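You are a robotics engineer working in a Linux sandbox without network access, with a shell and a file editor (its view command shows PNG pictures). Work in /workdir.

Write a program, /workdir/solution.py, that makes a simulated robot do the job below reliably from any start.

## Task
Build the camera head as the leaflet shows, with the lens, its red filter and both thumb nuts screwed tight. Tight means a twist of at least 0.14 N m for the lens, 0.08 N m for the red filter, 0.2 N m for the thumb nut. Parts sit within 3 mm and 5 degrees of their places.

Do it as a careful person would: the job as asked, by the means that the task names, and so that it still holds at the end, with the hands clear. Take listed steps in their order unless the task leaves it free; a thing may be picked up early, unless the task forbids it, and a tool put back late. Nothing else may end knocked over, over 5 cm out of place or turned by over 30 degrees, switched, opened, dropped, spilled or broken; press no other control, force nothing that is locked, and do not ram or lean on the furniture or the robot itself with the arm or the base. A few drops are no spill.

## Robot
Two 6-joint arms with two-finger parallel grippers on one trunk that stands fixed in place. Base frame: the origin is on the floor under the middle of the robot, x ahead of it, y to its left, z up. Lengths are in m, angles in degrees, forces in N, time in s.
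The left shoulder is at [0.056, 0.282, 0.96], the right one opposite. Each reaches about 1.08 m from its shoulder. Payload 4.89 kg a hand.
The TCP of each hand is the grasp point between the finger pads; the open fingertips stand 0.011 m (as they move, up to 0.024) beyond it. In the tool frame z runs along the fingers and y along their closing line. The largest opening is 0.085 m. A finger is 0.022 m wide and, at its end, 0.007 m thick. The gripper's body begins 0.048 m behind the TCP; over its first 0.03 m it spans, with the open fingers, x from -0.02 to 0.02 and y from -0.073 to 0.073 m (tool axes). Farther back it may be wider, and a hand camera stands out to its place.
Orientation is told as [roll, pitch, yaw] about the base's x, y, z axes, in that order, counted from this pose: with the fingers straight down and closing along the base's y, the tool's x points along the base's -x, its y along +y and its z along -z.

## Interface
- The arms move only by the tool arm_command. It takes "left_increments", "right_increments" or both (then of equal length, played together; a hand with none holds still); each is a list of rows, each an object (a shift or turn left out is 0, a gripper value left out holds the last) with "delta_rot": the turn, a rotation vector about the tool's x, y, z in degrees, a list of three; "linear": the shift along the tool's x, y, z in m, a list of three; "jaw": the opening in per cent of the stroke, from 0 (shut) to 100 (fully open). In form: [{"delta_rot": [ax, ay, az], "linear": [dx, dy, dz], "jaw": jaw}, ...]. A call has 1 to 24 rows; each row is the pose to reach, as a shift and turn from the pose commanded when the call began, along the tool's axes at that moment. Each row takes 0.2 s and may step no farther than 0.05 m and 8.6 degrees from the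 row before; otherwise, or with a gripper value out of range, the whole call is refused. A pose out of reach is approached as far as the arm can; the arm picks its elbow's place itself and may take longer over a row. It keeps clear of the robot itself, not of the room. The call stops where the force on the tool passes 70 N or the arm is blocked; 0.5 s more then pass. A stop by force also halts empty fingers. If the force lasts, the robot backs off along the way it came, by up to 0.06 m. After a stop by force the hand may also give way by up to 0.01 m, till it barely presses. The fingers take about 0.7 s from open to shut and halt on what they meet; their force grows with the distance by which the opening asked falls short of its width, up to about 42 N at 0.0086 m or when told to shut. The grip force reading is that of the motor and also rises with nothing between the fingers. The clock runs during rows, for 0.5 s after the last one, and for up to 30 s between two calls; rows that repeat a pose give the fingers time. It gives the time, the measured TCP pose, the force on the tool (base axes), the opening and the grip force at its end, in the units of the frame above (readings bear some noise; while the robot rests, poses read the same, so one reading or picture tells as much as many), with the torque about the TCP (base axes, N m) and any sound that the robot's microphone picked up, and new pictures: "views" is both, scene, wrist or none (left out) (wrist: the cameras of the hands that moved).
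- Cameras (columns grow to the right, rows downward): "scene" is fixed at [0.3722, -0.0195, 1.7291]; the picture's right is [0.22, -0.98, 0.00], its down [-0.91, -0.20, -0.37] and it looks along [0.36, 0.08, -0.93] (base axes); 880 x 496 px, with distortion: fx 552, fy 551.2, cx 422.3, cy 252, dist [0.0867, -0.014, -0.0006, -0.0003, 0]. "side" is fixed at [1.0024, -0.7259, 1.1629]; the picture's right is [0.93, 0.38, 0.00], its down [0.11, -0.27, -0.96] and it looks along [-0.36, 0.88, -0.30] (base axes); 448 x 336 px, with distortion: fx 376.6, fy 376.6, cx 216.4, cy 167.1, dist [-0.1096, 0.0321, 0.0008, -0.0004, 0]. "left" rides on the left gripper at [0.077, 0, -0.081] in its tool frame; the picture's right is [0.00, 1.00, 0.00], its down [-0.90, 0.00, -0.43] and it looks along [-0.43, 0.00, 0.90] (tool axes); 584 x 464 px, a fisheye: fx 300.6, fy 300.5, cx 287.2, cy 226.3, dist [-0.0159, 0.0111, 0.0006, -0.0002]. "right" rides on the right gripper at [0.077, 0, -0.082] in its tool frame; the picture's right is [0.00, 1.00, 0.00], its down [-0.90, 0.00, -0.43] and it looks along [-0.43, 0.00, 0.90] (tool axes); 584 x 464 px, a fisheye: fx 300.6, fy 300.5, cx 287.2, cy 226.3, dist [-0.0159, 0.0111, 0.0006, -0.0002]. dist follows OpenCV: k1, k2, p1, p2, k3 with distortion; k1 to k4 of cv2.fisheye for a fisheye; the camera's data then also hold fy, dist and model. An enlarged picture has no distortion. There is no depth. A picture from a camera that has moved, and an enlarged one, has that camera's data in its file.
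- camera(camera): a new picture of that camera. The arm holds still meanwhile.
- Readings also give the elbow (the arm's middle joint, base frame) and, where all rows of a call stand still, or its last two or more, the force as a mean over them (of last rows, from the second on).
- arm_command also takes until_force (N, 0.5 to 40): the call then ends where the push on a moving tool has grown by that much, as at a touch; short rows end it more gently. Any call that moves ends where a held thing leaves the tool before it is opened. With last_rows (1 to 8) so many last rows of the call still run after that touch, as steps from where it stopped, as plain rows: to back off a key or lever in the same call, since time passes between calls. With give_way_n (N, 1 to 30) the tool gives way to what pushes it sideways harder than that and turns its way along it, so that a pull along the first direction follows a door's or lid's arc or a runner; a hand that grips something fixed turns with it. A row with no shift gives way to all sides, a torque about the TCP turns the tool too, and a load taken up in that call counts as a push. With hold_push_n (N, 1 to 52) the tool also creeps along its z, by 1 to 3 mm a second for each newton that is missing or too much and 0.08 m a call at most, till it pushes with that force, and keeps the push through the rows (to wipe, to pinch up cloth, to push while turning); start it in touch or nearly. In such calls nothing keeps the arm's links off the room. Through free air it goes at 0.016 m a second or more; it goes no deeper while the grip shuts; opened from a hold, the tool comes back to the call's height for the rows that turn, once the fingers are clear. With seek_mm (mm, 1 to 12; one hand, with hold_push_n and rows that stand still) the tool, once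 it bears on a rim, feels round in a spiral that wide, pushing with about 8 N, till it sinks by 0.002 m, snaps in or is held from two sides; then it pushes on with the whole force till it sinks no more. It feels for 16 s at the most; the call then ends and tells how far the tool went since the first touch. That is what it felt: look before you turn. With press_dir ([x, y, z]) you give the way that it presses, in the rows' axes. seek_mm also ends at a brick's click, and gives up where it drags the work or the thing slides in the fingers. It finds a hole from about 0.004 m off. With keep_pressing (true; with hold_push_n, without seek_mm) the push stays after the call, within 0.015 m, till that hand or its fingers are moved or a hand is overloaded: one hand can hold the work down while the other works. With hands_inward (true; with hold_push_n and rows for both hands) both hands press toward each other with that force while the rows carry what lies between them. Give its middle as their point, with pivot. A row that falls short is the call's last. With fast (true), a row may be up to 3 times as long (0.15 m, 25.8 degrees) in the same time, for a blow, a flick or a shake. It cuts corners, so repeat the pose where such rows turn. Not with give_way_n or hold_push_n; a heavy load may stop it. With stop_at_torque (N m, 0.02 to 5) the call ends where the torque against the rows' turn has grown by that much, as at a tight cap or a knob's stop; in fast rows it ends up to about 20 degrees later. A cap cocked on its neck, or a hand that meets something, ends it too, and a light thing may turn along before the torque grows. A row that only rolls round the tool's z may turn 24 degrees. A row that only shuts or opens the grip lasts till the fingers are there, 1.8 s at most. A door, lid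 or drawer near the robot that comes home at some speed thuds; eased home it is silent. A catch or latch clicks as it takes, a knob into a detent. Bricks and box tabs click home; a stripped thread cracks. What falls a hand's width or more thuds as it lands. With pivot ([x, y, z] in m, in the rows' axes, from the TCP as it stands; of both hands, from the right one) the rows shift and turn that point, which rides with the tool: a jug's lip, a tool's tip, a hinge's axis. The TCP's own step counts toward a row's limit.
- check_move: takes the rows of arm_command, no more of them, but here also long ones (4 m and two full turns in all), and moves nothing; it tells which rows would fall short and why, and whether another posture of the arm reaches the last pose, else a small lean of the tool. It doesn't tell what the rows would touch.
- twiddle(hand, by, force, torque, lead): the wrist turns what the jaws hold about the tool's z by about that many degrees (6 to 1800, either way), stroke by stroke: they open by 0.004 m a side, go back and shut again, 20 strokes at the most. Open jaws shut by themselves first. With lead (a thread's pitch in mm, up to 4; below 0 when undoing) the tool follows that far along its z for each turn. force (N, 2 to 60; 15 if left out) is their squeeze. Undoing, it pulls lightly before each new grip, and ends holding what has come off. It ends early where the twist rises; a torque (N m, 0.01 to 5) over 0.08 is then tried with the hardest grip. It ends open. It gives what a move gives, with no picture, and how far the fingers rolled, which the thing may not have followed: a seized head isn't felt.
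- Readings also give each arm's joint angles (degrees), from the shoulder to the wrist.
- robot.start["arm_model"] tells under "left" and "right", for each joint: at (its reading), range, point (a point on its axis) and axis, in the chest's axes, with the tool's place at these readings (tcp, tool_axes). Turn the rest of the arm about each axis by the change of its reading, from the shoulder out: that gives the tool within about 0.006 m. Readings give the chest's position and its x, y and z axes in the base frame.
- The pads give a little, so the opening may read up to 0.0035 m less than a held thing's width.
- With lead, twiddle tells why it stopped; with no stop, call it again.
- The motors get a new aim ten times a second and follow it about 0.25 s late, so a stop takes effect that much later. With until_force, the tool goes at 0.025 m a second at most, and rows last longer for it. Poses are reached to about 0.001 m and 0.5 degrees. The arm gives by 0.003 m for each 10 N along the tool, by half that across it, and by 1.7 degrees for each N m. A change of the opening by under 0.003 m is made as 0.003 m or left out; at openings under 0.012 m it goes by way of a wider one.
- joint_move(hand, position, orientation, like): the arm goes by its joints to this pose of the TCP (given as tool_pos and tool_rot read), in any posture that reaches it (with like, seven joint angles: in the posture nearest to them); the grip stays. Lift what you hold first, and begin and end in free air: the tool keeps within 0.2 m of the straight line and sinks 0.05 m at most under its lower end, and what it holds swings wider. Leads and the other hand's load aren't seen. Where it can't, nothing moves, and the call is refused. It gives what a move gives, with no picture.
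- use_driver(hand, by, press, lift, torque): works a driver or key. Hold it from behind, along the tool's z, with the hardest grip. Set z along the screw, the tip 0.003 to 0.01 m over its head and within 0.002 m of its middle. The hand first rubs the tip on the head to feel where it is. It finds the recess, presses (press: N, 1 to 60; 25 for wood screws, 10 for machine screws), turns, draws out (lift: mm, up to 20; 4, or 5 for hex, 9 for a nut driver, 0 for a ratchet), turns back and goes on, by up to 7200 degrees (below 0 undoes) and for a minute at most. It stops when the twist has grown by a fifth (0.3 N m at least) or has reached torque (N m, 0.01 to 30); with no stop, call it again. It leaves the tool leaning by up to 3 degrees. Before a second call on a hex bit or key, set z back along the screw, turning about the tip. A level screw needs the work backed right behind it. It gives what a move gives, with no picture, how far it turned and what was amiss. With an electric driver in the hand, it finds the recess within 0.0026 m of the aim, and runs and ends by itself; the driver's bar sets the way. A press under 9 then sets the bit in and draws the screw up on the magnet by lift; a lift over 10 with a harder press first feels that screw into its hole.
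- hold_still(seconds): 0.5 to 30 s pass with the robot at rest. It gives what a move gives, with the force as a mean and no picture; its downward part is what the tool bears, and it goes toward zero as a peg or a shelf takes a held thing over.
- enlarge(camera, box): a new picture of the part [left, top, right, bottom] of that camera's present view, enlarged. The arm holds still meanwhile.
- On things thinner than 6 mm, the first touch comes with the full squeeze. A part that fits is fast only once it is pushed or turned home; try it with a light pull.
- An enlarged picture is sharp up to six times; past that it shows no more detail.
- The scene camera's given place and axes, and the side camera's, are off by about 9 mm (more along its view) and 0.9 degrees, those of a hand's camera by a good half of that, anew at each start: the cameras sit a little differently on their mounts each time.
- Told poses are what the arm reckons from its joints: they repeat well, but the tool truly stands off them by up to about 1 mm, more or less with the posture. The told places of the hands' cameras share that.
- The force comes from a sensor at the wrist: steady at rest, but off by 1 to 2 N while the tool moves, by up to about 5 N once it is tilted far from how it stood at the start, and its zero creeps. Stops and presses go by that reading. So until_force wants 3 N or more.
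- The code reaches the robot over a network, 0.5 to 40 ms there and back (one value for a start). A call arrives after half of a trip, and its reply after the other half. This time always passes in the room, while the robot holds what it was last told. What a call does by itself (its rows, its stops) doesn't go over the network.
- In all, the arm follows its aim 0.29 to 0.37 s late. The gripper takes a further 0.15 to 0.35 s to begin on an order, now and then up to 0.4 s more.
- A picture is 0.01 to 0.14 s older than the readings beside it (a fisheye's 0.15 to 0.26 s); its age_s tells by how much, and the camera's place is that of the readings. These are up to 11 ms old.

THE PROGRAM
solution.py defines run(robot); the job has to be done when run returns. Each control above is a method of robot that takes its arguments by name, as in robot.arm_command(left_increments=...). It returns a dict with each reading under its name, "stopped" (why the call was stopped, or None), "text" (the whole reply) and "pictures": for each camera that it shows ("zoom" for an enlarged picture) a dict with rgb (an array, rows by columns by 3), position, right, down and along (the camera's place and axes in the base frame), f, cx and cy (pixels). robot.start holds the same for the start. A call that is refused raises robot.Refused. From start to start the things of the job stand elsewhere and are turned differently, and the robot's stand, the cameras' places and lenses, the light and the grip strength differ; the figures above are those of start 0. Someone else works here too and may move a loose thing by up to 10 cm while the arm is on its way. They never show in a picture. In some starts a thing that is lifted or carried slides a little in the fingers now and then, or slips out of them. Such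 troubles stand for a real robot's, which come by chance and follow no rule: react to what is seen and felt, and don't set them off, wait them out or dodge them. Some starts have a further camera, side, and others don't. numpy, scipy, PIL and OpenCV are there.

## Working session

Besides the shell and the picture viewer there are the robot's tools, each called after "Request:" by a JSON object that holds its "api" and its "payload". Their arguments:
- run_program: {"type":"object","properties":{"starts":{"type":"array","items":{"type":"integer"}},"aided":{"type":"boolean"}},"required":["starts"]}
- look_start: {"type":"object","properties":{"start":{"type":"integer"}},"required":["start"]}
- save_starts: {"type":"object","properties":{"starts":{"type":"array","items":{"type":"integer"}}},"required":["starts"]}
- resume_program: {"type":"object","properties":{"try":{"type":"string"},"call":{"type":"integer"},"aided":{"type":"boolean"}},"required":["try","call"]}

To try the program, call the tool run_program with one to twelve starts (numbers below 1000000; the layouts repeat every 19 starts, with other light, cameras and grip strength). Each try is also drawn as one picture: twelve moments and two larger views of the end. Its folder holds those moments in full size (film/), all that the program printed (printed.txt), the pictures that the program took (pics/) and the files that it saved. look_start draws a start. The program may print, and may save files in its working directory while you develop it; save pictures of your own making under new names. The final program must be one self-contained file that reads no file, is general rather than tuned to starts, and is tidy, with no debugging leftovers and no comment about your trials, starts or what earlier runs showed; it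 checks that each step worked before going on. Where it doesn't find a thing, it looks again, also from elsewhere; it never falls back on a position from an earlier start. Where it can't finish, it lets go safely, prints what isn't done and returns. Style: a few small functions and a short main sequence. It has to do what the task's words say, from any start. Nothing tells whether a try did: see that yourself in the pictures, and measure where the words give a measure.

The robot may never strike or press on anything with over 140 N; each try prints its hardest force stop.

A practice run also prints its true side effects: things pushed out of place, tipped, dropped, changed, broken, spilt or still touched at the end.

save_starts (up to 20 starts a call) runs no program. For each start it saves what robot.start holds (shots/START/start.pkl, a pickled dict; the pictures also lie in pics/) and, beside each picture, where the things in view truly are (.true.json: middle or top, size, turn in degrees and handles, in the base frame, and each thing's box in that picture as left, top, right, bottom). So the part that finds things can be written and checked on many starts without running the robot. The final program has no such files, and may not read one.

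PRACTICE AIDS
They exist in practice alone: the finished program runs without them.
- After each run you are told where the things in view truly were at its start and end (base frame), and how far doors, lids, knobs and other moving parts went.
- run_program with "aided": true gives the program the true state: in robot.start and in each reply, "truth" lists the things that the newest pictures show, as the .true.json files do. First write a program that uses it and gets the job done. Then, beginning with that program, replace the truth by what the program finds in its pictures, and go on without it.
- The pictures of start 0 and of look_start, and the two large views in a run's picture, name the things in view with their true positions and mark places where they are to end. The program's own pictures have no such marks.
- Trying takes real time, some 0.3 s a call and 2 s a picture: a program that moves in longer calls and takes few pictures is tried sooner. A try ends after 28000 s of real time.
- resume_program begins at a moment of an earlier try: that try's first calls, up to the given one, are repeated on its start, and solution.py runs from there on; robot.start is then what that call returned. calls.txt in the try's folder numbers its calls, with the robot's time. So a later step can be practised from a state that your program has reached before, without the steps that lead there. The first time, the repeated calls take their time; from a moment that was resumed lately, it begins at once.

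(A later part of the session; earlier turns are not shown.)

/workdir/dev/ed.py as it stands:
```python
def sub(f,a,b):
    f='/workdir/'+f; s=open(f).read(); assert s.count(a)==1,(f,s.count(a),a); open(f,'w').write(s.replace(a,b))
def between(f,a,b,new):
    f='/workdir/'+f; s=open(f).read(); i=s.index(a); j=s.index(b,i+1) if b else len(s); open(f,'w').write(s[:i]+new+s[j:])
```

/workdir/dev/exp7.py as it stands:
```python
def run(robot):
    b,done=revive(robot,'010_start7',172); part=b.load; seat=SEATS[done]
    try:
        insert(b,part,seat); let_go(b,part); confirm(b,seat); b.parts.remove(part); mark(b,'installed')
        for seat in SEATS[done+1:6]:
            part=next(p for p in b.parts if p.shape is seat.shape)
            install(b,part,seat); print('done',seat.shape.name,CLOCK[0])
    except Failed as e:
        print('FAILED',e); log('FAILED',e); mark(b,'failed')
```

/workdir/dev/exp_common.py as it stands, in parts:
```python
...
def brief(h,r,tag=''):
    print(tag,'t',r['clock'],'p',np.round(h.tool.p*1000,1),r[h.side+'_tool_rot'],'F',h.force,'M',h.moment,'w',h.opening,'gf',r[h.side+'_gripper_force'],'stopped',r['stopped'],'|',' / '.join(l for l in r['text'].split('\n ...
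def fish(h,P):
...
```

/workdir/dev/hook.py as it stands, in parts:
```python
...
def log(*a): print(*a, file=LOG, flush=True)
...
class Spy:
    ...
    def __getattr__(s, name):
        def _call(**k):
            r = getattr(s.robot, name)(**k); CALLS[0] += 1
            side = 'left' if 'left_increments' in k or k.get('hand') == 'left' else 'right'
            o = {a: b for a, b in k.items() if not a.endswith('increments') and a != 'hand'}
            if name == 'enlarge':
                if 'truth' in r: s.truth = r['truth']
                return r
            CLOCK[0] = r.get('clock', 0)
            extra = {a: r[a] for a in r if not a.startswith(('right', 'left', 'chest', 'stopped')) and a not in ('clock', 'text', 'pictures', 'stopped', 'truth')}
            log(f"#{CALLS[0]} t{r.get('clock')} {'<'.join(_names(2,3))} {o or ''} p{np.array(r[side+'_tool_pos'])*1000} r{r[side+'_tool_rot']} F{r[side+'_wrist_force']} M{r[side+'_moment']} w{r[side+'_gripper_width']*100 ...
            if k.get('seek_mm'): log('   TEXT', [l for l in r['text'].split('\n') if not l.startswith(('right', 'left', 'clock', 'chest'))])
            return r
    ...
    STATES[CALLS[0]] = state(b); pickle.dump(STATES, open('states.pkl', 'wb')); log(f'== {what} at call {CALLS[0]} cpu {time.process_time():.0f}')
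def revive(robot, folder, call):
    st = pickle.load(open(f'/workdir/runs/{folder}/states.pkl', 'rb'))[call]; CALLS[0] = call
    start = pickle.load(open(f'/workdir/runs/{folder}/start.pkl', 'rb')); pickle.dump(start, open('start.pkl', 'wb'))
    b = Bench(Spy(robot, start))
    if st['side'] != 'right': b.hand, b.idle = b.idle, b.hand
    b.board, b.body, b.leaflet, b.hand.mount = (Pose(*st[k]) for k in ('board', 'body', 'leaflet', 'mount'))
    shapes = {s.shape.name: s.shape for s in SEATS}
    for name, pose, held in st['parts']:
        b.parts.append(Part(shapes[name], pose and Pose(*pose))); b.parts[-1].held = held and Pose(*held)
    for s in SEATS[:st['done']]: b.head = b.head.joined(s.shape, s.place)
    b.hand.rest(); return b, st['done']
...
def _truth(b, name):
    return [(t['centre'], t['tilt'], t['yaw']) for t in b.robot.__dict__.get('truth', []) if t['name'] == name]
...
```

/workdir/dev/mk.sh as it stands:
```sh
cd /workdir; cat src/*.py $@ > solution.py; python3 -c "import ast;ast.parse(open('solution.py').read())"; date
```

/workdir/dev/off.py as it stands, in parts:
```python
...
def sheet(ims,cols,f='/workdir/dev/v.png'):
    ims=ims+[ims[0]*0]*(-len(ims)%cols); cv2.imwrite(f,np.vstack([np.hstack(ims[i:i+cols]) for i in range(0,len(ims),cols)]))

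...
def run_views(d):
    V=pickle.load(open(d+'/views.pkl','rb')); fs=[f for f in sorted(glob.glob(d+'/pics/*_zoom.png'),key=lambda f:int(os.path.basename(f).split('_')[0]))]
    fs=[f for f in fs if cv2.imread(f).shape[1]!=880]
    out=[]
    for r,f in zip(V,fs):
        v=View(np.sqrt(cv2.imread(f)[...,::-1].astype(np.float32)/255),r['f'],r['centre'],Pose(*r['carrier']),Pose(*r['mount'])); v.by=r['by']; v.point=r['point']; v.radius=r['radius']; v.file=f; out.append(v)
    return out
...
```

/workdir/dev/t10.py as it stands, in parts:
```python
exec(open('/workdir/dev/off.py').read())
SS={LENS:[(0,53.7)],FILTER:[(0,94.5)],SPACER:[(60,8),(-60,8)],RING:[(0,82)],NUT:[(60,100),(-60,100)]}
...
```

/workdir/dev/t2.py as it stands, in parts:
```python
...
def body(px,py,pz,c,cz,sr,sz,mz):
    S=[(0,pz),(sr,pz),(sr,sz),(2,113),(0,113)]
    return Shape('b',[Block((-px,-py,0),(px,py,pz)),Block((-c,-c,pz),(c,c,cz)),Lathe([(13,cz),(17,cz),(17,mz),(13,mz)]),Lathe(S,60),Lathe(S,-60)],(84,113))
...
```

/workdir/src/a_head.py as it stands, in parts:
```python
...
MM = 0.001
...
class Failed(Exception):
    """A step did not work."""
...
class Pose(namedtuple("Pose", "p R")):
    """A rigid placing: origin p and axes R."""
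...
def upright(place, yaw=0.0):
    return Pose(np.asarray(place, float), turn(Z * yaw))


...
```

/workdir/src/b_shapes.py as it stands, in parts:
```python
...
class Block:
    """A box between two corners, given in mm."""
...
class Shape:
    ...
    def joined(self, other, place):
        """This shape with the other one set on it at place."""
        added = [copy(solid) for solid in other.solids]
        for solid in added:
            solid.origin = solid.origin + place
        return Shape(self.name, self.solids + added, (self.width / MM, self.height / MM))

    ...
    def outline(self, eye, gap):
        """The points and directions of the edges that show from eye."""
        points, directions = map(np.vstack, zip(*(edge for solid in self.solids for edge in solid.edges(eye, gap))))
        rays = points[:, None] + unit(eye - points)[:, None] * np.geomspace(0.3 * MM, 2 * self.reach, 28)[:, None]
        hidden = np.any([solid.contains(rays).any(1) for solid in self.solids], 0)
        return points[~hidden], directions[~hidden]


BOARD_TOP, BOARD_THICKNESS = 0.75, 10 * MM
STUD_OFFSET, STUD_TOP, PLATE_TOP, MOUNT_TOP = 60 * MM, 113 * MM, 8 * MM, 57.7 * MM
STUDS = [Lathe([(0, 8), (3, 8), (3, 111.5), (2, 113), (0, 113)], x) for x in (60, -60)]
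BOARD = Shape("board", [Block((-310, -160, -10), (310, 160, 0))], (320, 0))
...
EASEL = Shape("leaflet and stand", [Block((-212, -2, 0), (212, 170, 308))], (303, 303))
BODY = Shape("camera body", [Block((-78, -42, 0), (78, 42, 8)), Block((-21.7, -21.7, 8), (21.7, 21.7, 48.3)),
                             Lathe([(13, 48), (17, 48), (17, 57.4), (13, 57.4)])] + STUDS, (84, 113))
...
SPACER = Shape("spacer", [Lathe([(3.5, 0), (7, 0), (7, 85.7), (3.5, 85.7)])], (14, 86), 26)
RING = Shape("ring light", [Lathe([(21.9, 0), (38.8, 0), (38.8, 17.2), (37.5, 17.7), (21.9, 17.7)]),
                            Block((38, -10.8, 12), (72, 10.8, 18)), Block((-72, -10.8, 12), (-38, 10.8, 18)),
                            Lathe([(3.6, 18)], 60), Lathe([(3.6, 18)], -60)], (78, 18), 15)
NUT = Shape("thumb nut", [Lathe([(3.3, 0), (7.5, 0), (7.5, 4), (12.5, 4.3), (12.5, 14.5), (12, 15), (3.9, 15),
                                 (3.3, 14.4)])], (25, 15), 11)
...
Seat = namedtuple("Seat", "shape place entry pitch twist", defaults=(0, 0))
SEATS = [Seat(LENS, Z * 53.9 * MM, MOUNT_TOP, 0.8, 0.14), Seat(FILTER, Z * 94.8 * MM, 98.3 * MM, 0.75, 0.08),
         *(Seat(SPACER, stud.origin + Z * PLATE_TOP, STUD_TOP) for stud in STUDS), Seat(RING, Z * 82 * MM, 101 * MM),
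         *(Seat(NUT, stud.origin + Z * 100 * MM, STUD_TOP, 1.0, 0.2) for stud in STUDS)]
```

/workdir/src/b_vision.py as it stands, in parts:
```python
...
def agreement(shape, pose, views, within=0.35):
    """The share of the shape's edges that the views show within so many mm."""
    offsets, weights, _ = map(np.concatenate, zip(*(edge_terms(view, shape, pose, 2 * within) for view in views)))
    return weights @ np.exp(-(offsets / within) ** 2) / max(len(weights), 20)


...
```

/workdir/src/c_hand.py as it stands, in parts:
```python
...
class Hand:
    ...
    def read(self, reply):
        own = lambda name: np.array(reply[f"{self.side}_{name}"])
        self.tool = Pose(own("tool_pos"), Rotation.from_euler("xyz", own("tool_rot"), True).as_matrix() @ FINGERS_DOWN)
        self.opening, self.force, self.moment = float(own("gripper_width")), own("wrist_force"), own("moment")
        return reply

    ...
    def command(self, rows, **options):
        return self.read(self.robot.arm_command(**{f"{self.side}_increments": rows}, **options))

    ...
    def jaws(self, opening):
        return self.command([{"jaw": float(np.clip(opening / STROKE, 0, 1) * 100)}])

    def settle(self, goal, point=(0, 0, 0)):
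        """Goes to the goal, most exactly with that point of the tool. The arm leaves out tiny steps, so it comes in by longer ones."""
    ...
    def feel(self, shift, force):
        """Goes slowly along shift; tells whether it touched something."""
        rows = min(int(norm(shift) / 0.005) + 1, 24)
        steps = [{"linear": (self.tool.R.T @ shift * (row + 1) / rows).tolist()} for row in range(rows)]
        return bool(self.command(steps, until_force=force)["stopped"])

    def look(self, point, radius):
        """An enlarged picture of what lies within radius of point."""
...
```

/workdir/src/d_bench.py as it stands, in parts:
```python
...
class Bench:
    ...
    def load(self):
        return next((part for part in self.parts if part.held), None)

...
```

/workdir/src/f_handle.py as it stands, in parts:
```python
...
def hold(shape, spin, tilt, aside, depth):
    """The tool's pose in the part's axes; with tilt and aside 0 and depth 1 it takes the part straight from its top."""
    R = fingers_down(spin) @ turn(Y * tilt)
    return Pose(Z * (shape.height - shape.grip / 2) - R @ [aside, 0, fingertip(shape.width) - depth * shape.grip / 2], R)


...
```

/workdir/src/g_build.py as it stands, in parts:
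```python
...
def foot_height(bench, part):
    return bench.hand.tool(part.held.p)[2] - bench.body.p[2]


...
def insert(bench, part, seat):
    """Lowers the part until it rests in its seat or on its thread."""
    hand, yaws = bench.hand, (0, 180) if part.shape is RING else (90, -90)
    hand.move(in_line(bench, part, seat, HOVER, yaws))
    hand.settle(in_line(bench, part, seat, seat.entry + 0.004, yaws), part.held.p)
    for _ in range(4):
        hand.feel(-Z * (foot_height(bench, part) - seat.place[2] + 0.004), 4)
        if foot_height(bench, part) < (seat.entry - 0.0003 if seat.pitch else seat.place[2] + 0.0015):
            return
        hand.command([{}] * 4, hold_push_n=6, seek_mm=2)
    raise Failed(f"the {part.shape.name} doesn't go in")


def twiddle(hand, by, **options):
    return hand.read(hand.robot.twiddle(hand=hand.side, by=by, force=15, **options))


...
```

View /workdir/dev/v.png

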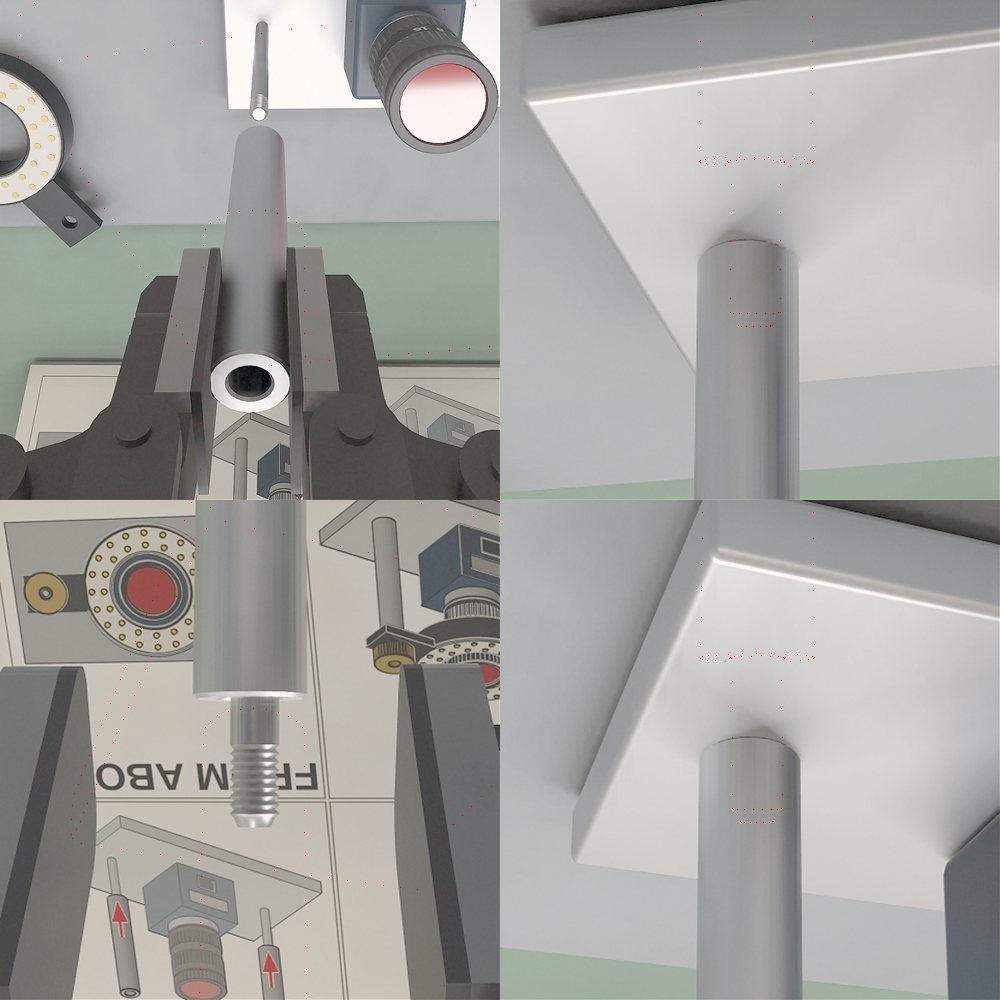

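```bash
cd /workdir && python3 - <<'E'
exec(open('dev/ed.py').read())
sub('dev/off.py',"    out=[]\n    for r,f in zip(V,fs):","    out=[]; fs=fs[-len(V):]\n    for r,f in zip(V,fs):")
E
python3 - <<'E'
exec(open('/workdir/dev/off.py').read())
V=run_views('runs/014_start7'); st=list(pickle.load(open('runs/014_start7/states.pkl','rb')).values())[-1]; body=Pose(*st['body'])
W=run_views('runs/010_start7'); mount=Pose(*st['mount'])
for v in W: v.mount=mount
body0=Pose(*list(pickle.load(open('runs/010_start7/states.pkl','rb')).values())[0]['body'])
wide=[W[0],W[4],W[8]]
for lo,hi in ((0,8),(2,10),(3,11),(4,12),(5,12),(0,12)):
    print(lo,hi,[round(agreement(Shape('p',[Block((-x,-y,lo),(x,y,hi))],(84,113)),body0,wide,0.5),2) for x,y in ((78,42),(77,41),(78,41),(77,42),(76,40),(79,43))])
B=Shape("camera body", [Block((-78, -42, 4), (78, 42, 12))]+BODY.solids[1:],(84,113))
def big(v,S,pose):
    im=(v.image[...,::-1]*255).astype(np.uint8).copy(); _,uv,_=v.outline(S,pose,0.001); sc=500/im.shape[0]; im=cv2.resize(im,(500,500))
    for q in uv*sc: cv2.circle(im,tuple(q.round().astype(int)),0,(0,0,255),-1)
    return im
H=B.joined(SPACER,np.array([.06,0,.012]))
sheet([big(V[0],H,body),big(V[1],H,body),big(V[2],H,body),big(W[8],B,body0)],2)
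E
```

```text
0 8 [np.float64(0.57), np.float64(0.26), np.float64(0.25), np.float64(0.57), np.float64(0.08), np.float64(0.19)]
2 10 [np.float64(0.6), np.float64(0.29), np.float64(0.29), np.float64(0.6), np.float64(0.16), np.float64(0.16)]
3 11 [np.float64(0.49), np.float64(0.52), np.float64(0.33), np.float64(0.69), np.float64(0.1), np.float64(0.19)]
4 12 [np.float64(0.32), np.float64(0.56), np.float64(0.36), np.float64(0.53), np.float64(0.16), np.float64(0.23)]
5 12 [np.float64(0.31), np.float64(0.56), np.float64(0.35), np.float64(0.53), np.float64(0.17), np.float64(0.28)]
0 12 [np.float64(0.31), np.float64(0.61), np.float64(0.41), np.float64(0.53), np.float64(0.16), np.float64(0.22)]
```

View /workdir/dev/v.png

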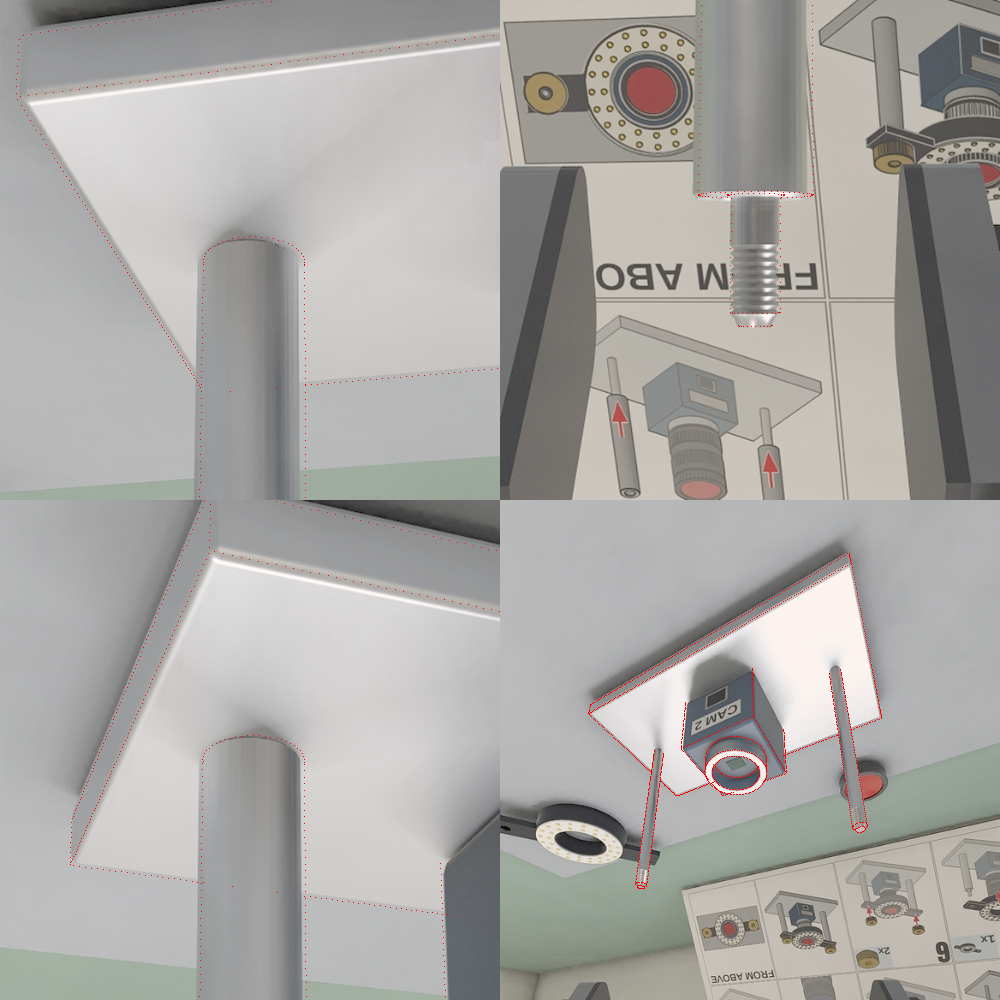

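```bash
cd /workdir && python3 - <<'E'
exec(open('dev/ed.py').read())
f='src/b_shapes.py'
sub(f,"60 * MM, 113 * MM, 8 * MM, 57.7 * MM","60 * MM, 113 * MM, 12 * MM, 57.7 * MM")
sub(f,"[(0, 8), (3, 8), (3, 111.5)","[(0, 12), (3, 12), (3, 111.5)")
sub(f,"Block((-78, -42, 0), (78, 42, 8)), Block((-21.7, -21.7, 8)","Block((-77.4, -41.7, 4), (77.4, 41.7, 11.4)), Block((-21.7, -21.7, 12)")
sub(f,"Seat(RING, Z * 82 * MM","Seat(RING, Z * 86 * MM")
sub(f,"stud.origin + Z * 100 * MM","stud.origin + Z * 104 * MM")
between('src/g_build.py',"    for _ in range(4):\n        hand.feel(","def twiddle(",'''    for _ in range(6):
        height = foot_height(bench, part)
        hand.feel(-Z * (height - seat.place[2] + 0.004), 4)
        if foot_height(bench, part) < (seat.entry - 0.3 * MM if seat.pitch else seat.place[2] + 2 * MM):
            return
        if foot_height(bench, part) > height - 1 * MM:
            hand.command([{}] * 4, hold_push_n=6, seek_mm=2)
    raise Failed(f"the {part.shape.name} doesn't go in")


''')
E
bash dev/mk.sh dev/hook.py dev/exp7.py
```

```text
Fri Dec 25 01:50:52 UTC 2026
```

Request:
{"api": "resume_program", "payload": {"try": "010_start7", "call": 172, "aided": true}}

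```text
start 7: the program ran to its end; ended at 846 s after 142 calls; force stops 0; side effects: none; picture: runs/015_start7/film.png
truly, at the start (base frame, m): camera body middle [0.721, -0.023, 0.806], turned -48.0 degrees; ring light middle [0.89, -0.136, 0.759], turned 77.0 degrees; spacer middle [0.642, 0.134, 0.793], turned -48.0 degrees; spacer middle [0.595, 0.186, 0.793], turned -48.0 degrees; lens middle [0.505, -0.001, 0.768], turned -158.0 degrees; red filter middle [0.76, 0.087, 0.756], turned 8.0 degrees; thumb nut middle [0.611, -0.191, 0.757], turned -119.0 degrees; thumb nut middle [0.738, -0.218, 0.757], turned 177.0 degrees; camera kit board middle [0.687, -0.053, 0.754], turned -48.0 degrees
truly, at the end (base frame, m): camera body middle [0.72, -0.024, 0.806], turned -49.0 degrees; ring light middle [0.72, -0.024, 0.845], turned -49.0 degrees; spacer middle [0.759, -0.07, 0.805], turned -36.0 degrees; spacer middle [0.68, 0.021, 0.805], turned -47.0 degrees; lens middle [0.72, -0.024, 0.826], turned -134.0 degrees; red filter middle [0.72, -0.024, 0.851], turned 35.0 degrees; thumb nut middle [0.611, -0.191, 0.757], turned -119.0 degrees; thumb nut middle [0.759, -0.069, 0.861], turned -174.0 degrees; camera kit board middle [0.687, -0.053, 0.754], turned -48.0 degrees; leaflet middle [0.963, 0.189, 0.873], turned -50.0 degrees
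done spacer 541.3
done ring light 601.0
FAILED the thumb nut doesn't get tight
```

```bash
cd /workdir; cut -c1-250 runs/015_start7/log.txt | grep -v "travel<\| view \|agree stud\|<pick<\|settle<\|== p"
```

```text
#173 t470.9 rest<revive<run {'seconds': 0.5} p[761.  -67.4 969.8] r[0.0, 0.4, 41.3] F[0.9, 0.2, -0.6] M[-0.03, 0.12, -0.02] w13.7  
#174 t472.6 move<insert<run  p[760.  -67.4 969.5] r[-0.2, 0.0, 41.8] F[0.5, 0.5, -0.3] M[-0.06, 0.07, -0.01] w13.7  
#177 t480.6 feel<insert<run {'until_force': 4} p[759.8 -67.8 858.9] r[-0.7, 0.2, 41.8] F[1.8, -0.1, -0.3] M[-0.02, 0.14, -0.02] w13.7 row 21: TOUCH; cp now lies on the row's line, as far along as  
#178 t482.3 feel<insert<run {'until_force': 4} p[759.7 -67.8 846.3] r[-0.7, 0.2, 41.8] F[0.9, -0.2, 0.9] M[-0.01, 0.04, 0.0] w13.7 row 4: TOUCH; cp now lies on the row's line, as far along as t 
   inserted [60.22  0.06 11.46] axis [-0.43  0.03 57.29] yaw 90.22
== inserted at call 178 cpu 0
#179 t483.6 jaws<let_go<run  p[758.8 -67.9 846.4] r[-0.7, 0.2, 41.8] F[0.9, 0.4, 0.7] M[-0.04, 0.12, -0.02] w27.6  
#180 t485.7 move<let_go<run  p[758.5 -67.1 891. ] r[-0.7, 0.2, 41.8] F[0.0, 1.1, 0.2] M[-0.16, -0.02, -0.03] w27.6  
      agree camera body 0.74
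   resect 2 [0.07 0.   0.07 0.02] [719.8  -23.56 749.99] axis [ 0.  -0.  57.3] yaw -48.60 
   body moved 0.13 [([0.72, -0.024, 0.806], 0, -49.0)]
      best spacer 0.86 [759.25 -68.79 761.76] axis [ 0.27  0.14 57.29] yaw -48.60
   confirmed [759.48 -68.57 761.99] axis [ 0.  -0.  57.3] yaw -48.60 [([0.759, -0.069, 0.805], 0, -36.0), ([0.595, 0.186, 0.793], 0, -48.0)]
== installed at call 185 cpu 2
      agree spacer 0.82
   measure spacer True [594.96 186.45 792.92] tilt 0.0 [([0.759, -0.069, 0.805], 0, -36.0), ([0.595, 0.186, 0.793], 0, -48.0)]
   grip True open 28 lean 0 [-0.    0.   84.36] axis [  0.    0.  -57.3] yaw -140.00
      agree spacer 0.83
#204 t520.1 move<lift<pick  p[594.7 187.2 874.1] r[-0.2, -0.2, 40.1] F[0.2, 0.5, -0.5] M[-0.08, 0.01, -0.02] w14.1  
   picked [ 0.31  0.15 84.02] axis [ -0.2  -0.2 -57.3] yaw 180.00
      agree camera body 0.74
   resect 2 [0.03 0.01 0.03 0.  ] [720.1  -23.68 749.99] axis [-0.   0.  57.3] yaw -48.64 
   body moved 0.32 [([0.72, -0.024, 0.806], 0, -49.0)]
      best spacer 0.88 [680.92  20.79 884.86] axis [-0.45  0.42 57.29] yaw 41.11
   held [-0.21 -0.25 84.45] axis [ -0.13   0.22 -57.3 ] yaw 180.00
#210 t526.1 move<insert<install  p[680.1  21.2 969.1] r[0.2, -0.1, 41.2] F[0.3, 1.6, -0.3] M[-0.2, 0.05, -0.01] w14.1  
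#214 t536.0 feel<insert<install {'until_force': 4} p[680.2  21.5 845.8] r[0.2, -0.1, 41.7] F[0.3, 1.1, 1.1] M[-0.16, -0.03, -0.01] w14.1 row 22: TOUCH; cp now lies on the row's line, as far along as  
   inserted [-60.32   0.26  11.36] axis [-0.02  0.03 57.3 ] yaw 90.34
== inserted at call 214 cpu 4
#215 t537.5 jaws<let_go<install  p[680.2  21.5 845.8] r[0.2, -0.1, 41.7] F[0.0, 0.6, 0.2] M[-0.1, -0.01, 0.0] w27.9  
#216 t539.6 move<let_go<install  p[680.1  21.4 890.5] r[0.2, -0.1, 41.7] F[0.4, 1.2, -0.3] M[-0.17, 0.06, -0.03] w27.9  
      agree camera body 0.70
   resect 2 [0. 0. 0. 0.] [719.76 -23.5  749.99] axis [-0.   0.  57.3] yaw -48.65 
   body moved 0.38 [([0.72, -0.024, 0.806], 0, -49.0)]
      best spacer 0.85 [679.57  21.68 761.74] axis [ 0.25  0.12 57.3 ] yaw -48.65
   confirmed [680.13  21.54 761.99] axis [-0.   0.  57.3] yaw -48.65 [([0.759, -0.069, 0.805], 0, -36.0), ([0.68, 0.021, 0.805], 0, -47.0)]
== installed spacer at call 221 cpu 6
      agree ring light 0.59
      agree ring light 0.40
   measure ring light True [ 889.79 -136.18  758.51] tilt 0.0 [([0.89, -0.136, 0.759], 0, 77.0)]
   grip True open 85 lean 0 [-0.    0.   16.15] axis [ -0.   -0.  -57.3] yaw 180.00
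      agree ring light 0.65
#239 t578.1 move<lift<pick  p[ 890.5 -136.4  805.3] r[0.0, -0.3, 77.3] F[0.4, 0.3, -1.4] M[-0.03, 0.07, -0.02] w78.1  
   picked [ 0.09  0.03 16.4 ] axis [  0.1  -0.2 -57.3] yaw 179.95
      agree camera body 0.48
   resect 2 [0.12 0.02 0.12 0.01] [719.73 -23.82 749.99] axis [ 0.  -0.  57.3] yaw -48.63 
   body moved 0.32 [([0.72, -0.024, 0.806], 0, -49.0)]
      best ring light 0.70 [720.04 -22.43 885.22] axis [ 0.62  0.52 57.29] yaw 41.63
   held [-0.17 -0.05 16.38] axis [ -0.25  -0.02 -57.3 ] yaw 179.63
#245 t588.6 move<insert<install  p[720.  -23.8 901.8] r[0.1, -0.4, -49.1] F[0.3, 0.7, -1.1] M[-0.09, 0.03, 0.0] w78.1  
#248 t593.6 feel<insert<install {'until_force': 4} p[719.6 -23.8 852.1] r[0.1, -0.4, -49.1] F[-0.1, 0.3, 0.8] M[-0.07, -0.03, 0.0] w78.1 row 5: TOUCH; cp now lies on the row's line, as far along as t 
   inserted [ 0.18 -0.11 85.73] axis [-0.16 -0.12 57.3 ] yaw -0.10
== inserted at call 248 cpu 11
#249 t594.9 jaws<let_go<install  p[719.6 -23.8 852. ] r[0.1, -0.4, -49.1] F[0.4, 0.2, 0.3] M[-0.01, 0.04, 0.01] w85.1  
#250 t597.0 move<let_go<install  p[719.5 -23.9 896.5] r[0.1, -0.4, -49.1] F[0.6, 0.6, 0.1] M[-0.09, 0.08, -0.03] w85.1  
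      agree camera body 0.74
   resect 2 [0.03 0.01 0.03 0.01] [719.87 -23.61 749.99] axis [-0.   0.  57.3] yaw -48.65 
   body moved 0.25 [([0.72, -0.024, 0.806], 0, -49.0)]
      best ring light 0.69 [719.72 -23.95 835.63] axis [ 0.53  0.19 57.29] yaw -48.73
   confirmed [719.87 -23.61 835.99] axis [-0.   0.  57.3] yaw -48.65 [([0.72, -0.024, 0.845], 0, -49.0)]
== installed ring light at call 255 cpu 14
      agree thumb nut 0.91
   measure thumb nut True [ 737.76 -217.98  758.01] tilt 0.0 [([0.611, -0.191, 0.757], 0, -119.0), ([0.738, -0.218, 0.757], 0, 177.0)]
   grip True open 39 lean 0 [ 0.   0.  27.9] axis [ -0.   -0.  -57.3] yaw -170.00
      agree thumb nut 0.93
#274 t635.0 move<lift<pick  p[ 737.8 -218.1  818. ] r[0.4, 0.0, 10.1] F[0.4, 0.6, -0.3] M[-0.08, 0.05, -0.03] w24.3  
   picked [-0.06 -0.04 27.84] axis [ -0.     0.3  -57.29] yaw -180.00
      agree camera body 0.73
   resect 2 [0.11 0.   0.11 0.03] [719.69 -23.46 749.99] axis [ 0.  -0.  57.3] yaw -48.59 
   body moved 0.23 [([0.72, -0.024, 0.806], 0, -49.0)]
      best thumb nut 0.85 [758.73 -67.76 884.  ] axis [-0.21  0.07 57.3 ] yaw 41.30
   held [-0.43 -0.02 28.6 ] axis [  0.32   0.29 -57.29] yaw 180.00
#280 t643.3 move<insert<install  p[760.1 -68.8 913.7] r[0.5, -0.1, 41.4] F[0.6, 0.7, -0.5] M[-0.09, 0.08, -0.02] w24.3  
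#283 t647.8 feel<insert<install {'until_force': 4} p[759.5 -69.1 888.3] r[0.3, 0.6, 41.4] F[0.8, 0.6, 0.6] M[-0.08, 0.06, -0.01] w24.3 row 4: TOUCH; cp now lies on the row's line, as far along as t 
   inserted [ 60.43  -0.2  109.7 ] axis [ 0.01  0.28 57.3 ] yaw 89.99
== inserted at call 283 cpu 19
#284 t714.5 twiddle<screw<install {'by': 1800.0, 'force': 15, 'torque': 0.1, 'lead': 1.0} p[759.8 -68.8 886.2] r[-0.7, -0.2, -138.1] F[0.6, 0.2, 0.0] M[0.0, 0.07, -0.02] w37.6  {'fingers rolled': 1080.0, 'strokes': 7}
#285 t779.2 twiddle<screw<install {'by': 1800.0, 'force': 15, 'torque': 0.1, 'lead': 1.0} p[759.3 -69.4 884.3] r[-0.6, 0.2, -137.8] F[0.9, 0.5, 0.0] M[-0.04, 0.13, -0.01] w37.6  {'fingers rolled': 900.0, 'strokes': 6}
#286 t813.8 twiddle<screw<install {'by': 1800.0, 'force': 15, 'torque': 0.1, 'lead': 1.0} p[759.8 -69.  884.4] r[0.4, 0.3, 37.5] F[0.6, 0.7, 0.4] M[-0.09, 0.08, -0.02] w37.6 the twist at the wrist rose to the torque asked for {'fingers rolled': 181.0
#287 t815.1 jaws<tighten<screw  p[759.8 -69.1 884.5] r[0.5, 0.3, 37.5] F[0.5, 0.5, 0.3] M[-0.07, 0.04, -0.03] w23.9  
#288 t816.0 tighten<screw<install  p[759.8 -69.1 884.5] r[0.4, 0.3, 37.5] F[-0.8, -0.4, 5.9] M[-0.04, 0.11, -0.05] w23.9  
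#289 t817.1 tighten<screw<install  p[759.8 -69.  884.4] r[0.3, 0.2, 36.5] F[-1.1, 0.1, 5.9] M[-0.1, 0.01, 0.1] w23.9  
#290 t818.2 tighten<screw<install  p[759.8 -69.  884.4] r[0.3, 0.1, 35.1] F[-0.8, 0.4, 5.9] M[-0.12, 0.04, 0.08] w23.9  
#291 t819.4 tighten<screw<install  p[760.1 -68.9 884.5] r[0.3, 0.4, 33.2] F[-0.9, 0.1, 5.3] M[-0.07, 0.08, -0.03] w23.9  
#292 t820.5 tighten<screw<install  p[760.1 -68.8 884.5] r[0.3, 0.4, 32.0] F[-0.9, -0.1, 5.7] M[-0.11, 0.06, 0.1] w24.3  
#293 t821.5 tighten<screw<install  p[760.1 -68.8 884.5] r[0.2, 0.3, 30.7] F[-0.3, 0.9, 5.7] M[-0.2, 0.11, 0.1] w24.3  
#294 t822.6 tighten<screw<install  p[760.1 -68.8 884.5] r[0.1, 0.2, 28.8] F[0.1, 0.7, 5.3] M[-0.13, 0.14, 0.1] w24.3  
#295 t823.7 tighten<screw<install  p[760.  -69.  884.4] r[0.4, 0.1, 27.6] F[-0.2, 0.2, 6.2] M[-0.19, 0.07, 0.13] w24.3  
#296 t824.8 tighten<screw<install  p[760.1 -68.9 884.3] r[0.4, 0.3, 26.1] F[-0.3, 0.2, 6.2] M[-0.17, 0.11, 0.16] w24.3  
#297 t825.9 tighten<screw<install  p[760.1 -68.9 884.3] r[0.3, 0.2, 24.6] F[-0.2, 0.3, 6.5] M[-0.17, 0.08, 0.18] w24.3  
#298 t827.0 tighten<screw<install  p[760.1 -68.9 884.3] r[0.2, 0.1, 23.0] F[-0.6, 0.5, 6.1] M[-0.16, 0.04, 0.18] w24.3  
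#299 t828.1 tighten<screw<install  p[760.3 -68.8 884.2] r[0.2, 0.4, 21.5] F[-0.8, 0.0, 5.4] M[-0.14, 0.08, 0.2] w24.3  
#300 t829.1 tighten<screw<install  p[760.3 -68.8 884.2] r[0.1, 0.4, 20.3] F[-0.8, 0.5, 5.7] M[-0.25, 0.02, 0.18] w24.3  
#301 t830.2 tighten<screw<install  p[760.4 -68.8 884.1] r[0.0, 0.3, 18.7] F[-0.8, 0.6, 5.8] M[-0.12, 0.06, 0.2] w24.3  
#302 t831.3 tighten<screw<install  p[760.1 -69.1 884. ] r[0.5, 0.0, 17.0] F[2.6, 0.7, 5.1] M[-0.06, 0.11, 0.15] w24.9  
#303 t832.4 tighten<screw<install  p[760.3 -69.  884. ] r[0.5, 0.4, 15.8] F[0.5, 0.4, 3.7] M[-0.08, 0.16, 0.19] w24.9  
#304 t833.5 tighten<screw<install  p[760.6 -69.2 883.6] r[0.4, 0.4, 14.0] F[0.9, 0.2, 4.0] M[-0.13, 0.14, 0.16] w24.9  
#305 t834.6 tighten<screw<install  p[760.3 -69.3 883.6] r[0.4, 0.1, 12.7] F[3.1, 0.9, 3.3] M[0.0, 0.08, 0.12] w24.9  
#306 t835.7 tighten<screw<install  p[760.5 -69.2 883.5] r[0.3, 0.4, 10.9] F[0.3, 0.0, 3.7] M[-0.1, 0.07, 0.17] w24.9  
#307 t836.8 tighten<screw<install  p[760.6 -69.2 883.4] r[0.3, 0.3, 9.7] F[-0.1, -0.2, 4.1] M[-0.16, -0.02, 0.13] w24.9  
#308 t837.9 tighten<screw<install  p[760.5 -69.3 883.4] r[0.3, 0.5, 8.2] F[-0.4, 0.1, 4.0] M[-0.08, 0.09, 0.12] w24.9  
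#309 t838.9 tighten<screw<install  p[760.6 -69.3 883.3] r[0.3, 0.4, 6.4] F[0.5, 0.0, 3.4] M[-0.04, 0.08, 0.12] w24.9  
#310 t840.0 tighten<screw<install  p[760.3 -69.3 883.2] r[0.3, 0.3, 5.0] F[0.5, -0.1, 4.2] M[-0.03, 0.07, 0.06] w24.9  
#311 t841.1 tighten<screw<install  p[760.4 -69.3 883.1] r[0.3, 0.2, 3.5] F[0.5, 0.7, 4.2] M[-0.13, 0.09, 0.1] w24.9  
#312 t842.2 tighten<screw<install  p[760.4 -69.2 883.3] r[0.2, 0.6, 1.9] F[-0.2, 0.1, 3.6] M[-0.11, 0.08, 0.04] w24.9  
#313 t844.0 tighten<screw<install  p[760.4 -69.2 883.4] r[0.1, 0.7, 1.8] F[0.4, 0.7, 0.4] M[-0.06, 0.05, -0.01] w24.9  
#314 t846.4 jaws<tighten<screw  p[759.8 -69.1 884.9] r[0.1, 0.7, 1.8] F[1.1, 0.6, 0.5] M[-0.08, 0.16, -0.04] w38.0  
FAILED the thumb nut doesn't get tight
== failed at call 314 cpu 19
```

```bash
cd /workdir && python3 - <<'E'
exec(open('dev/ed.py').read())
sub('dev/hook.py',"""w{r[side+'_gripper_width']*1000:.1f}\"""","""w{r[side+'_gripper_width']*1000:.1f} g{r[side+'_gripper_force']:.0f}\"""")
sub('dev/hook.py',"def revive(robot, folder, call):\n    st = pickle.load(open(f'/workdir/runs/{folder}/states.pkl', 'rb'))[call]; CALLS[0] = call","def revive(robot, folder, call, now=None):\n    st = pickle.load(open(f'/workdir/runs/{folder}/states.pkl', 'rb'))[call]; CALLS[0] = now or call")
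E
cat > dev/exp10.py <<'E'
def run(robot):
    b,done=revive(robot,'015_start7',283,286); hand=b.hand; seat=SEATS[done]
    def tr():
        hand.look(b.body(seat.place+Z*.01),0.03); log('truth',[t for t in _truth(b,'thumb nut') if t[0][2]>.8],_truth(b,'camera body'))
    tr()
    hand.settle(b.body@upright(seat.place)@hold(NUT,90,0,0,1.15))
    hand.jaws(0); tr()
    for k in range(20):
        r=hand.command([{"delta_rot": [0, 0, 2]}] * 2)
        if k%3==2: tr()
    log(r['text'])
    hand.jaws(0.038); tr()
E
bash dev/mk.sh dev/hook.py dev/exp10.py; sed -n '285,287p' runs/015_start7/calls.txt; head -3 runs/015_start7/calls.txt
```

```text
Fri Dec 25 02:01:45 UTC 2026
285 779.2 s twiddle
286 813.8 s twiddle
287 815.1 s arm_command
1 1.7 s arm_command
2 5.2 s arm_command
3 6.9 s arm_command
```

Request:
{"api": "resume_program", "payload": {"try": "015_start7", "call": 286, "aided": true}}

```text
start 7: the program ran to its end; ended at 841 s after 33 calls; force stops 0; side effects: none; picture: runs/016_start7/film.png
truly, at the start (base frame, m): camera body middle [0.721, -0.023, 0.806], turned -48.0 degrees; ring light middle [0.89, -0.136, 0.759], turned 77.0 degrees; spacer middle [0.642, 0.134, 0.793], turned -48.0 degrees; spacer middle [0.595, 0.186, 0.793], turned -48.0 degrees; lens middle [0.505, -0.001, 0.768], turned -158.0 degrees; red filter middle [0.76, 0.087, 0.756], turned 8.0 degrees; thumb nut middle [0.611, -0.191, 0.757], turned -119.0 degrees; thumb nut middle [0.738, -0.218, 0.757], turned 177.0 degrees; camera kit board middle [0.687, -0.053, 0.754], turned -48.0 degrees
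truly, at the end (base frame, m): camera body middle [0.719, -0.024, 0.806], turned -50.0 degrees; ring light middle [0.719, -0.024, 0.845], turned -50.0 degrees; spacer middle [0.758, -0.07, 0.805], turned -37.0 degrees; spacer middle [0.68, 0.022, 0.805], turned -48.0 degrees; lens middle [0.719, -0.024, 0.826], turned -135.0 degrees; red filter middle [0.719, -0.024, 0.851], turned 34.0 degrees; thumb nut middle [0.611, -0.191, 0.757], turned -119.0 degrees; thumb nut middle [0.758, -0.07, 0.861], turned -176.0 degrees; camera kit board middle [0.687, -0.053, 0.754], turned -48.0 degrees; leaflet middle [0.963, 0.189, 0.873], turned -50.0 degrees
```

```bash
cd /workdir; cut -c1-250 runs/016_start7/log.txt | grep -v "travel<\| view \|agree stud\|<pick<\|== p"
```

```text
#287 t814.9 rest<revive<run {'seconds': 0.5} p[759.9 -69.1 884.7] r[0.4, 0.3, 37.5] F[0.7, 0.4, 0.1] M[-0.04, 0.1, -0.03] w37.6 g0  
truth [([0.759, -0.069, 0.861], 0, -158.0)] [([0.72, -0.024, 0.806], 0, -49.0)]
#289 t816.6 move<settle<run  p[759.6 -68.5 881.1] r[0.1, -0.2, 41.5] F[0.5, 0.6, -0.1] M[-0.08, 0.05, -0.04] w37.6 g0  
#290 t817.9 jaws<run  p[760.  -69.  881.2] r[0.1, -0.2, 41.5] F[2.3, -1.2, 0.3] M[-0.09, 0.05, -0.04] w24.3 g26  
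truth [([0.759, -0.069, 0.861], 0, -158.0)] [([0.72, -0.024, 0.806], 0, -49.0)]
#292 t819.0 run  p[760.  -69.2 881.2] r[0.1, 0.1, 39.7] F[1.9, -1.4, 0.2] M[-0.19, -0.03, 0.04] w24.3 g27  
#293 t820.1 run  p[760.2 -69.  881.2] r[0.0, 0.1, 37.9] F[2.1, -1.7, 0.3] M[-0.14, -0.04, 0.05] w24.3 g27  
#294 t821.1 run  p[759.8 -69.3 881.2] r[-0.1, 0.1, 36.0] F[1.6, -2.3, 0.2] M[-0.01, 0.01, 0.07] w23.9 g26  
truth [([0.759, -0.07, 0.861], 0, -160.0)] [([0.72, -0.024, 0.806], 0, -49.0)]
#296 t822.2 run  p[759.9 -69.3 881.2] r[0.0, 0.1, 33.8] F[2.3, -2.0, 0.3] M[-0.23, 0.02, 0.11] w23.9 g27  
#297 t823.3 run  p[759.9 -69.3 881.2] r[0.0, 0.1, 32.0] F[2.3, -2.2, 0.9] M[-0.11, 0.11, 0.12] w23.9 g27  
#298 t824.4 run  p[760.  -69.2 881.2] r[-0.1, 0.2, 30.0] F[2.0, -2.1, 0.5] M[-0.08, 0.04, 0.14] w23.9 g27  
truth [([0.759, -0.07, 0.861], 0, -164.0)] [([0.72, -0.024, 0.806], 0, -49.0)]
#300 t825.5 run  p[760.1 -69.2 881.2] r[0.0, 0.1, 27.9] F[2.1, -2.0, 0.2] M[-0.23, -0.01, 0.15] w24.3 g27  
#301 t826.6 run  p[760.1 -69.2 881.2] r[-0.1, 0.1, 26.1] F[2.7, -2.5, -0.5] M[-0.04, 0.09, 0.14] w24.3 g27  
#302 t827.7 run  p[759.6 -69.5 881.2] r[-0.1, 0.2, 23.8] F[1.8, -2.4, -0.1] M[-0.11, 0.04, 0.15] w24.3 g26  
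truth [([0.758, -0.07, 0.861], 0, -169.0)] [([0.719, -0.024, 0.806], 0, -49.0)]
#304 t828.8 run  p[759.6 -69.5 881.2] r[-0.2, 0.2, 22.1] F[2.2, -1.9, 0.1] M[-0.11, 0.0, 0.18] w24.3 g28  
#305 t829.9 run  p[759.6 -69.5 881.2] r[-0.2, 0.2, 19.9] F[2.1, -2.2, 0.4] M[-0.02, 0.04, 0.2] w24.3 g26  
#306 t831.0 run  p[759.6 -69.6 881.1] r[-0.2, 0.2, 18.0] F[2.3, -1.9, 0.3] M[-0.08, 0.09, 0.21] w24.3 g27  
truth [([0.758, -0.07, 0.861], 0, -173.0)] [([0.719, -0.024, 0.806], 0, -49.0)]
#308 t832.1 run  p[759.6 -69.7 881.1] r[-0.1, 0.2, 15.9] F[1.8, -2.4, 0.4] M[-0.07, 0.06, 0.18] w24.3 g27  
#309 t833.2 run  p[759.6 -69.7 881.1] r[-0.2, 0.3, 14.2] F[1.9, -3.0, 0.7] M[-0.02, -0.01, 0.19] w24.9 g27  
#310 t834.3 run  p[759.5 -69.6 881. ] r[0.0, 0.2, 11.9] F[2.2, -2.8, 0.0] M[0.03, 0.02, 0.14] w24.9 g27  
truth [([0.758, -0.07, 0.861], 0, -175.0)] [([0.719, -0.024, 0.806], 0, -50.0)]
#312 t835.4 run  p[759.5 -69.6 881. ] r[-0.1, 0.2, 10.2] F[1.9, -2.0, 0.7] M[-0.2, 0.03, 0.18] w24.9 g27  
#313 t836.5 run  p[759.4 -69.6 880.9] r[-0.2, 0.2, 7.8] F[2.0, -1.8, 0.7] M[-0.07, 0.07, 0.14] w24.9 g27  
#314 t837.5 run  p[759.3 -69.8 880.9] r[0.1, 0.3, 6.0] F[1.9, -2.8, 0.6] M[-0.04, 0.04, 0.14] w24.9 g26  
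truth [([0.758, -0.07, 0.861], 0, -175.0)] [([0.719, -0.024, 0.806], 0, -50.0)]
#316 t838.7 run  p[759.1 -69.8 880.9] r[-0.1, -0.2, 3.9] F[1.1, -2.5, 0.4] M[-0.11, 0.06, 0.11] w24.9 g26  
#317 t839.7 run  p[759.2 -69.8 880.8] r[-0.1, -0.2, 1.8] F[1.1, -2.7, 0.6] M[-0.2, 0.05, 0.07] w24.9 g26  
clock: 839.7
left_tool_pos: [0.3595, 0.5298, 1.1502]
left_tool_rot: [0.0, 0.0, 0.0]
left_wrist_force: [-0.2, 0.3, -0.7]
left_moment: [-0.05, -0.07, 0.03]
left_gripper_width: 0.0851
left_gripper_force: 0.1
left_joint angles: [-45.0, -27.8, 0.0, 109.6, 81.7, 90.0, -45.0]
left_elbow: [-0.0749, 0.2748, 1.3361]
right_tool_pos: [0.7592, -0.0698, 0.8808]
right_tool_rot: [-0.1, -0.2, 1.8]
right_wrist_force: [1.1, -2.7, 0.6]
right_moment: [-0.2, 0.05, 0.07]
right_gripper_width: 0.0249
right_gripper_force: 26.3
right_joint angles: [16.8, 45.3, 0.0, 64.9, 110.4, 90.2, 15.0]
right_elbow: [0.347, -0.3259, 1.259]
right joints allow a turn about the tool's z of: [160.0, -190.0]
chest position: [-0.0, -0.0002, 0.96]
chest axes: [[1.0, 0.0, 0.0], [0.0, 1.0, 0.0001], [0.0, -0.0001, 1.0]]
#318 t841.2 jaws<run  p[758.9 -68.9 880.7] r[-0.1, -0.2, 1.8] F[0.5, 0.2, -0.1] M[0.0, 0.04, -0.02] w38.0 g0  
truth [([0.758, -0.07, 0.861], 0, -176.0)] [([0.719, -0.024, 0.806], 0, -50.0)]
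```

```bash
cd /workdir && cat > solution.py <<'E'
def run(robot):
    out=[]
    r=robot.arm_command(right_increments=[{'jaw':0}],left_increments=[{'jaw':0}])
    r=robot.hold_still(seconds=1)
    print('GF',r['right_gripper_force'],r['left_gripper_force'],r['right_gripper_width'])
E
grep -o "gf [0-9.]*" runs/006_start0/printed.txt | sort | uniq -c | head -20
```

```text
      3 gf 0.0
      3 gf 0.1
      2 gf 41.5
      1 gf 41.7
      1 gf 41.8
      2 gf 42.1
```

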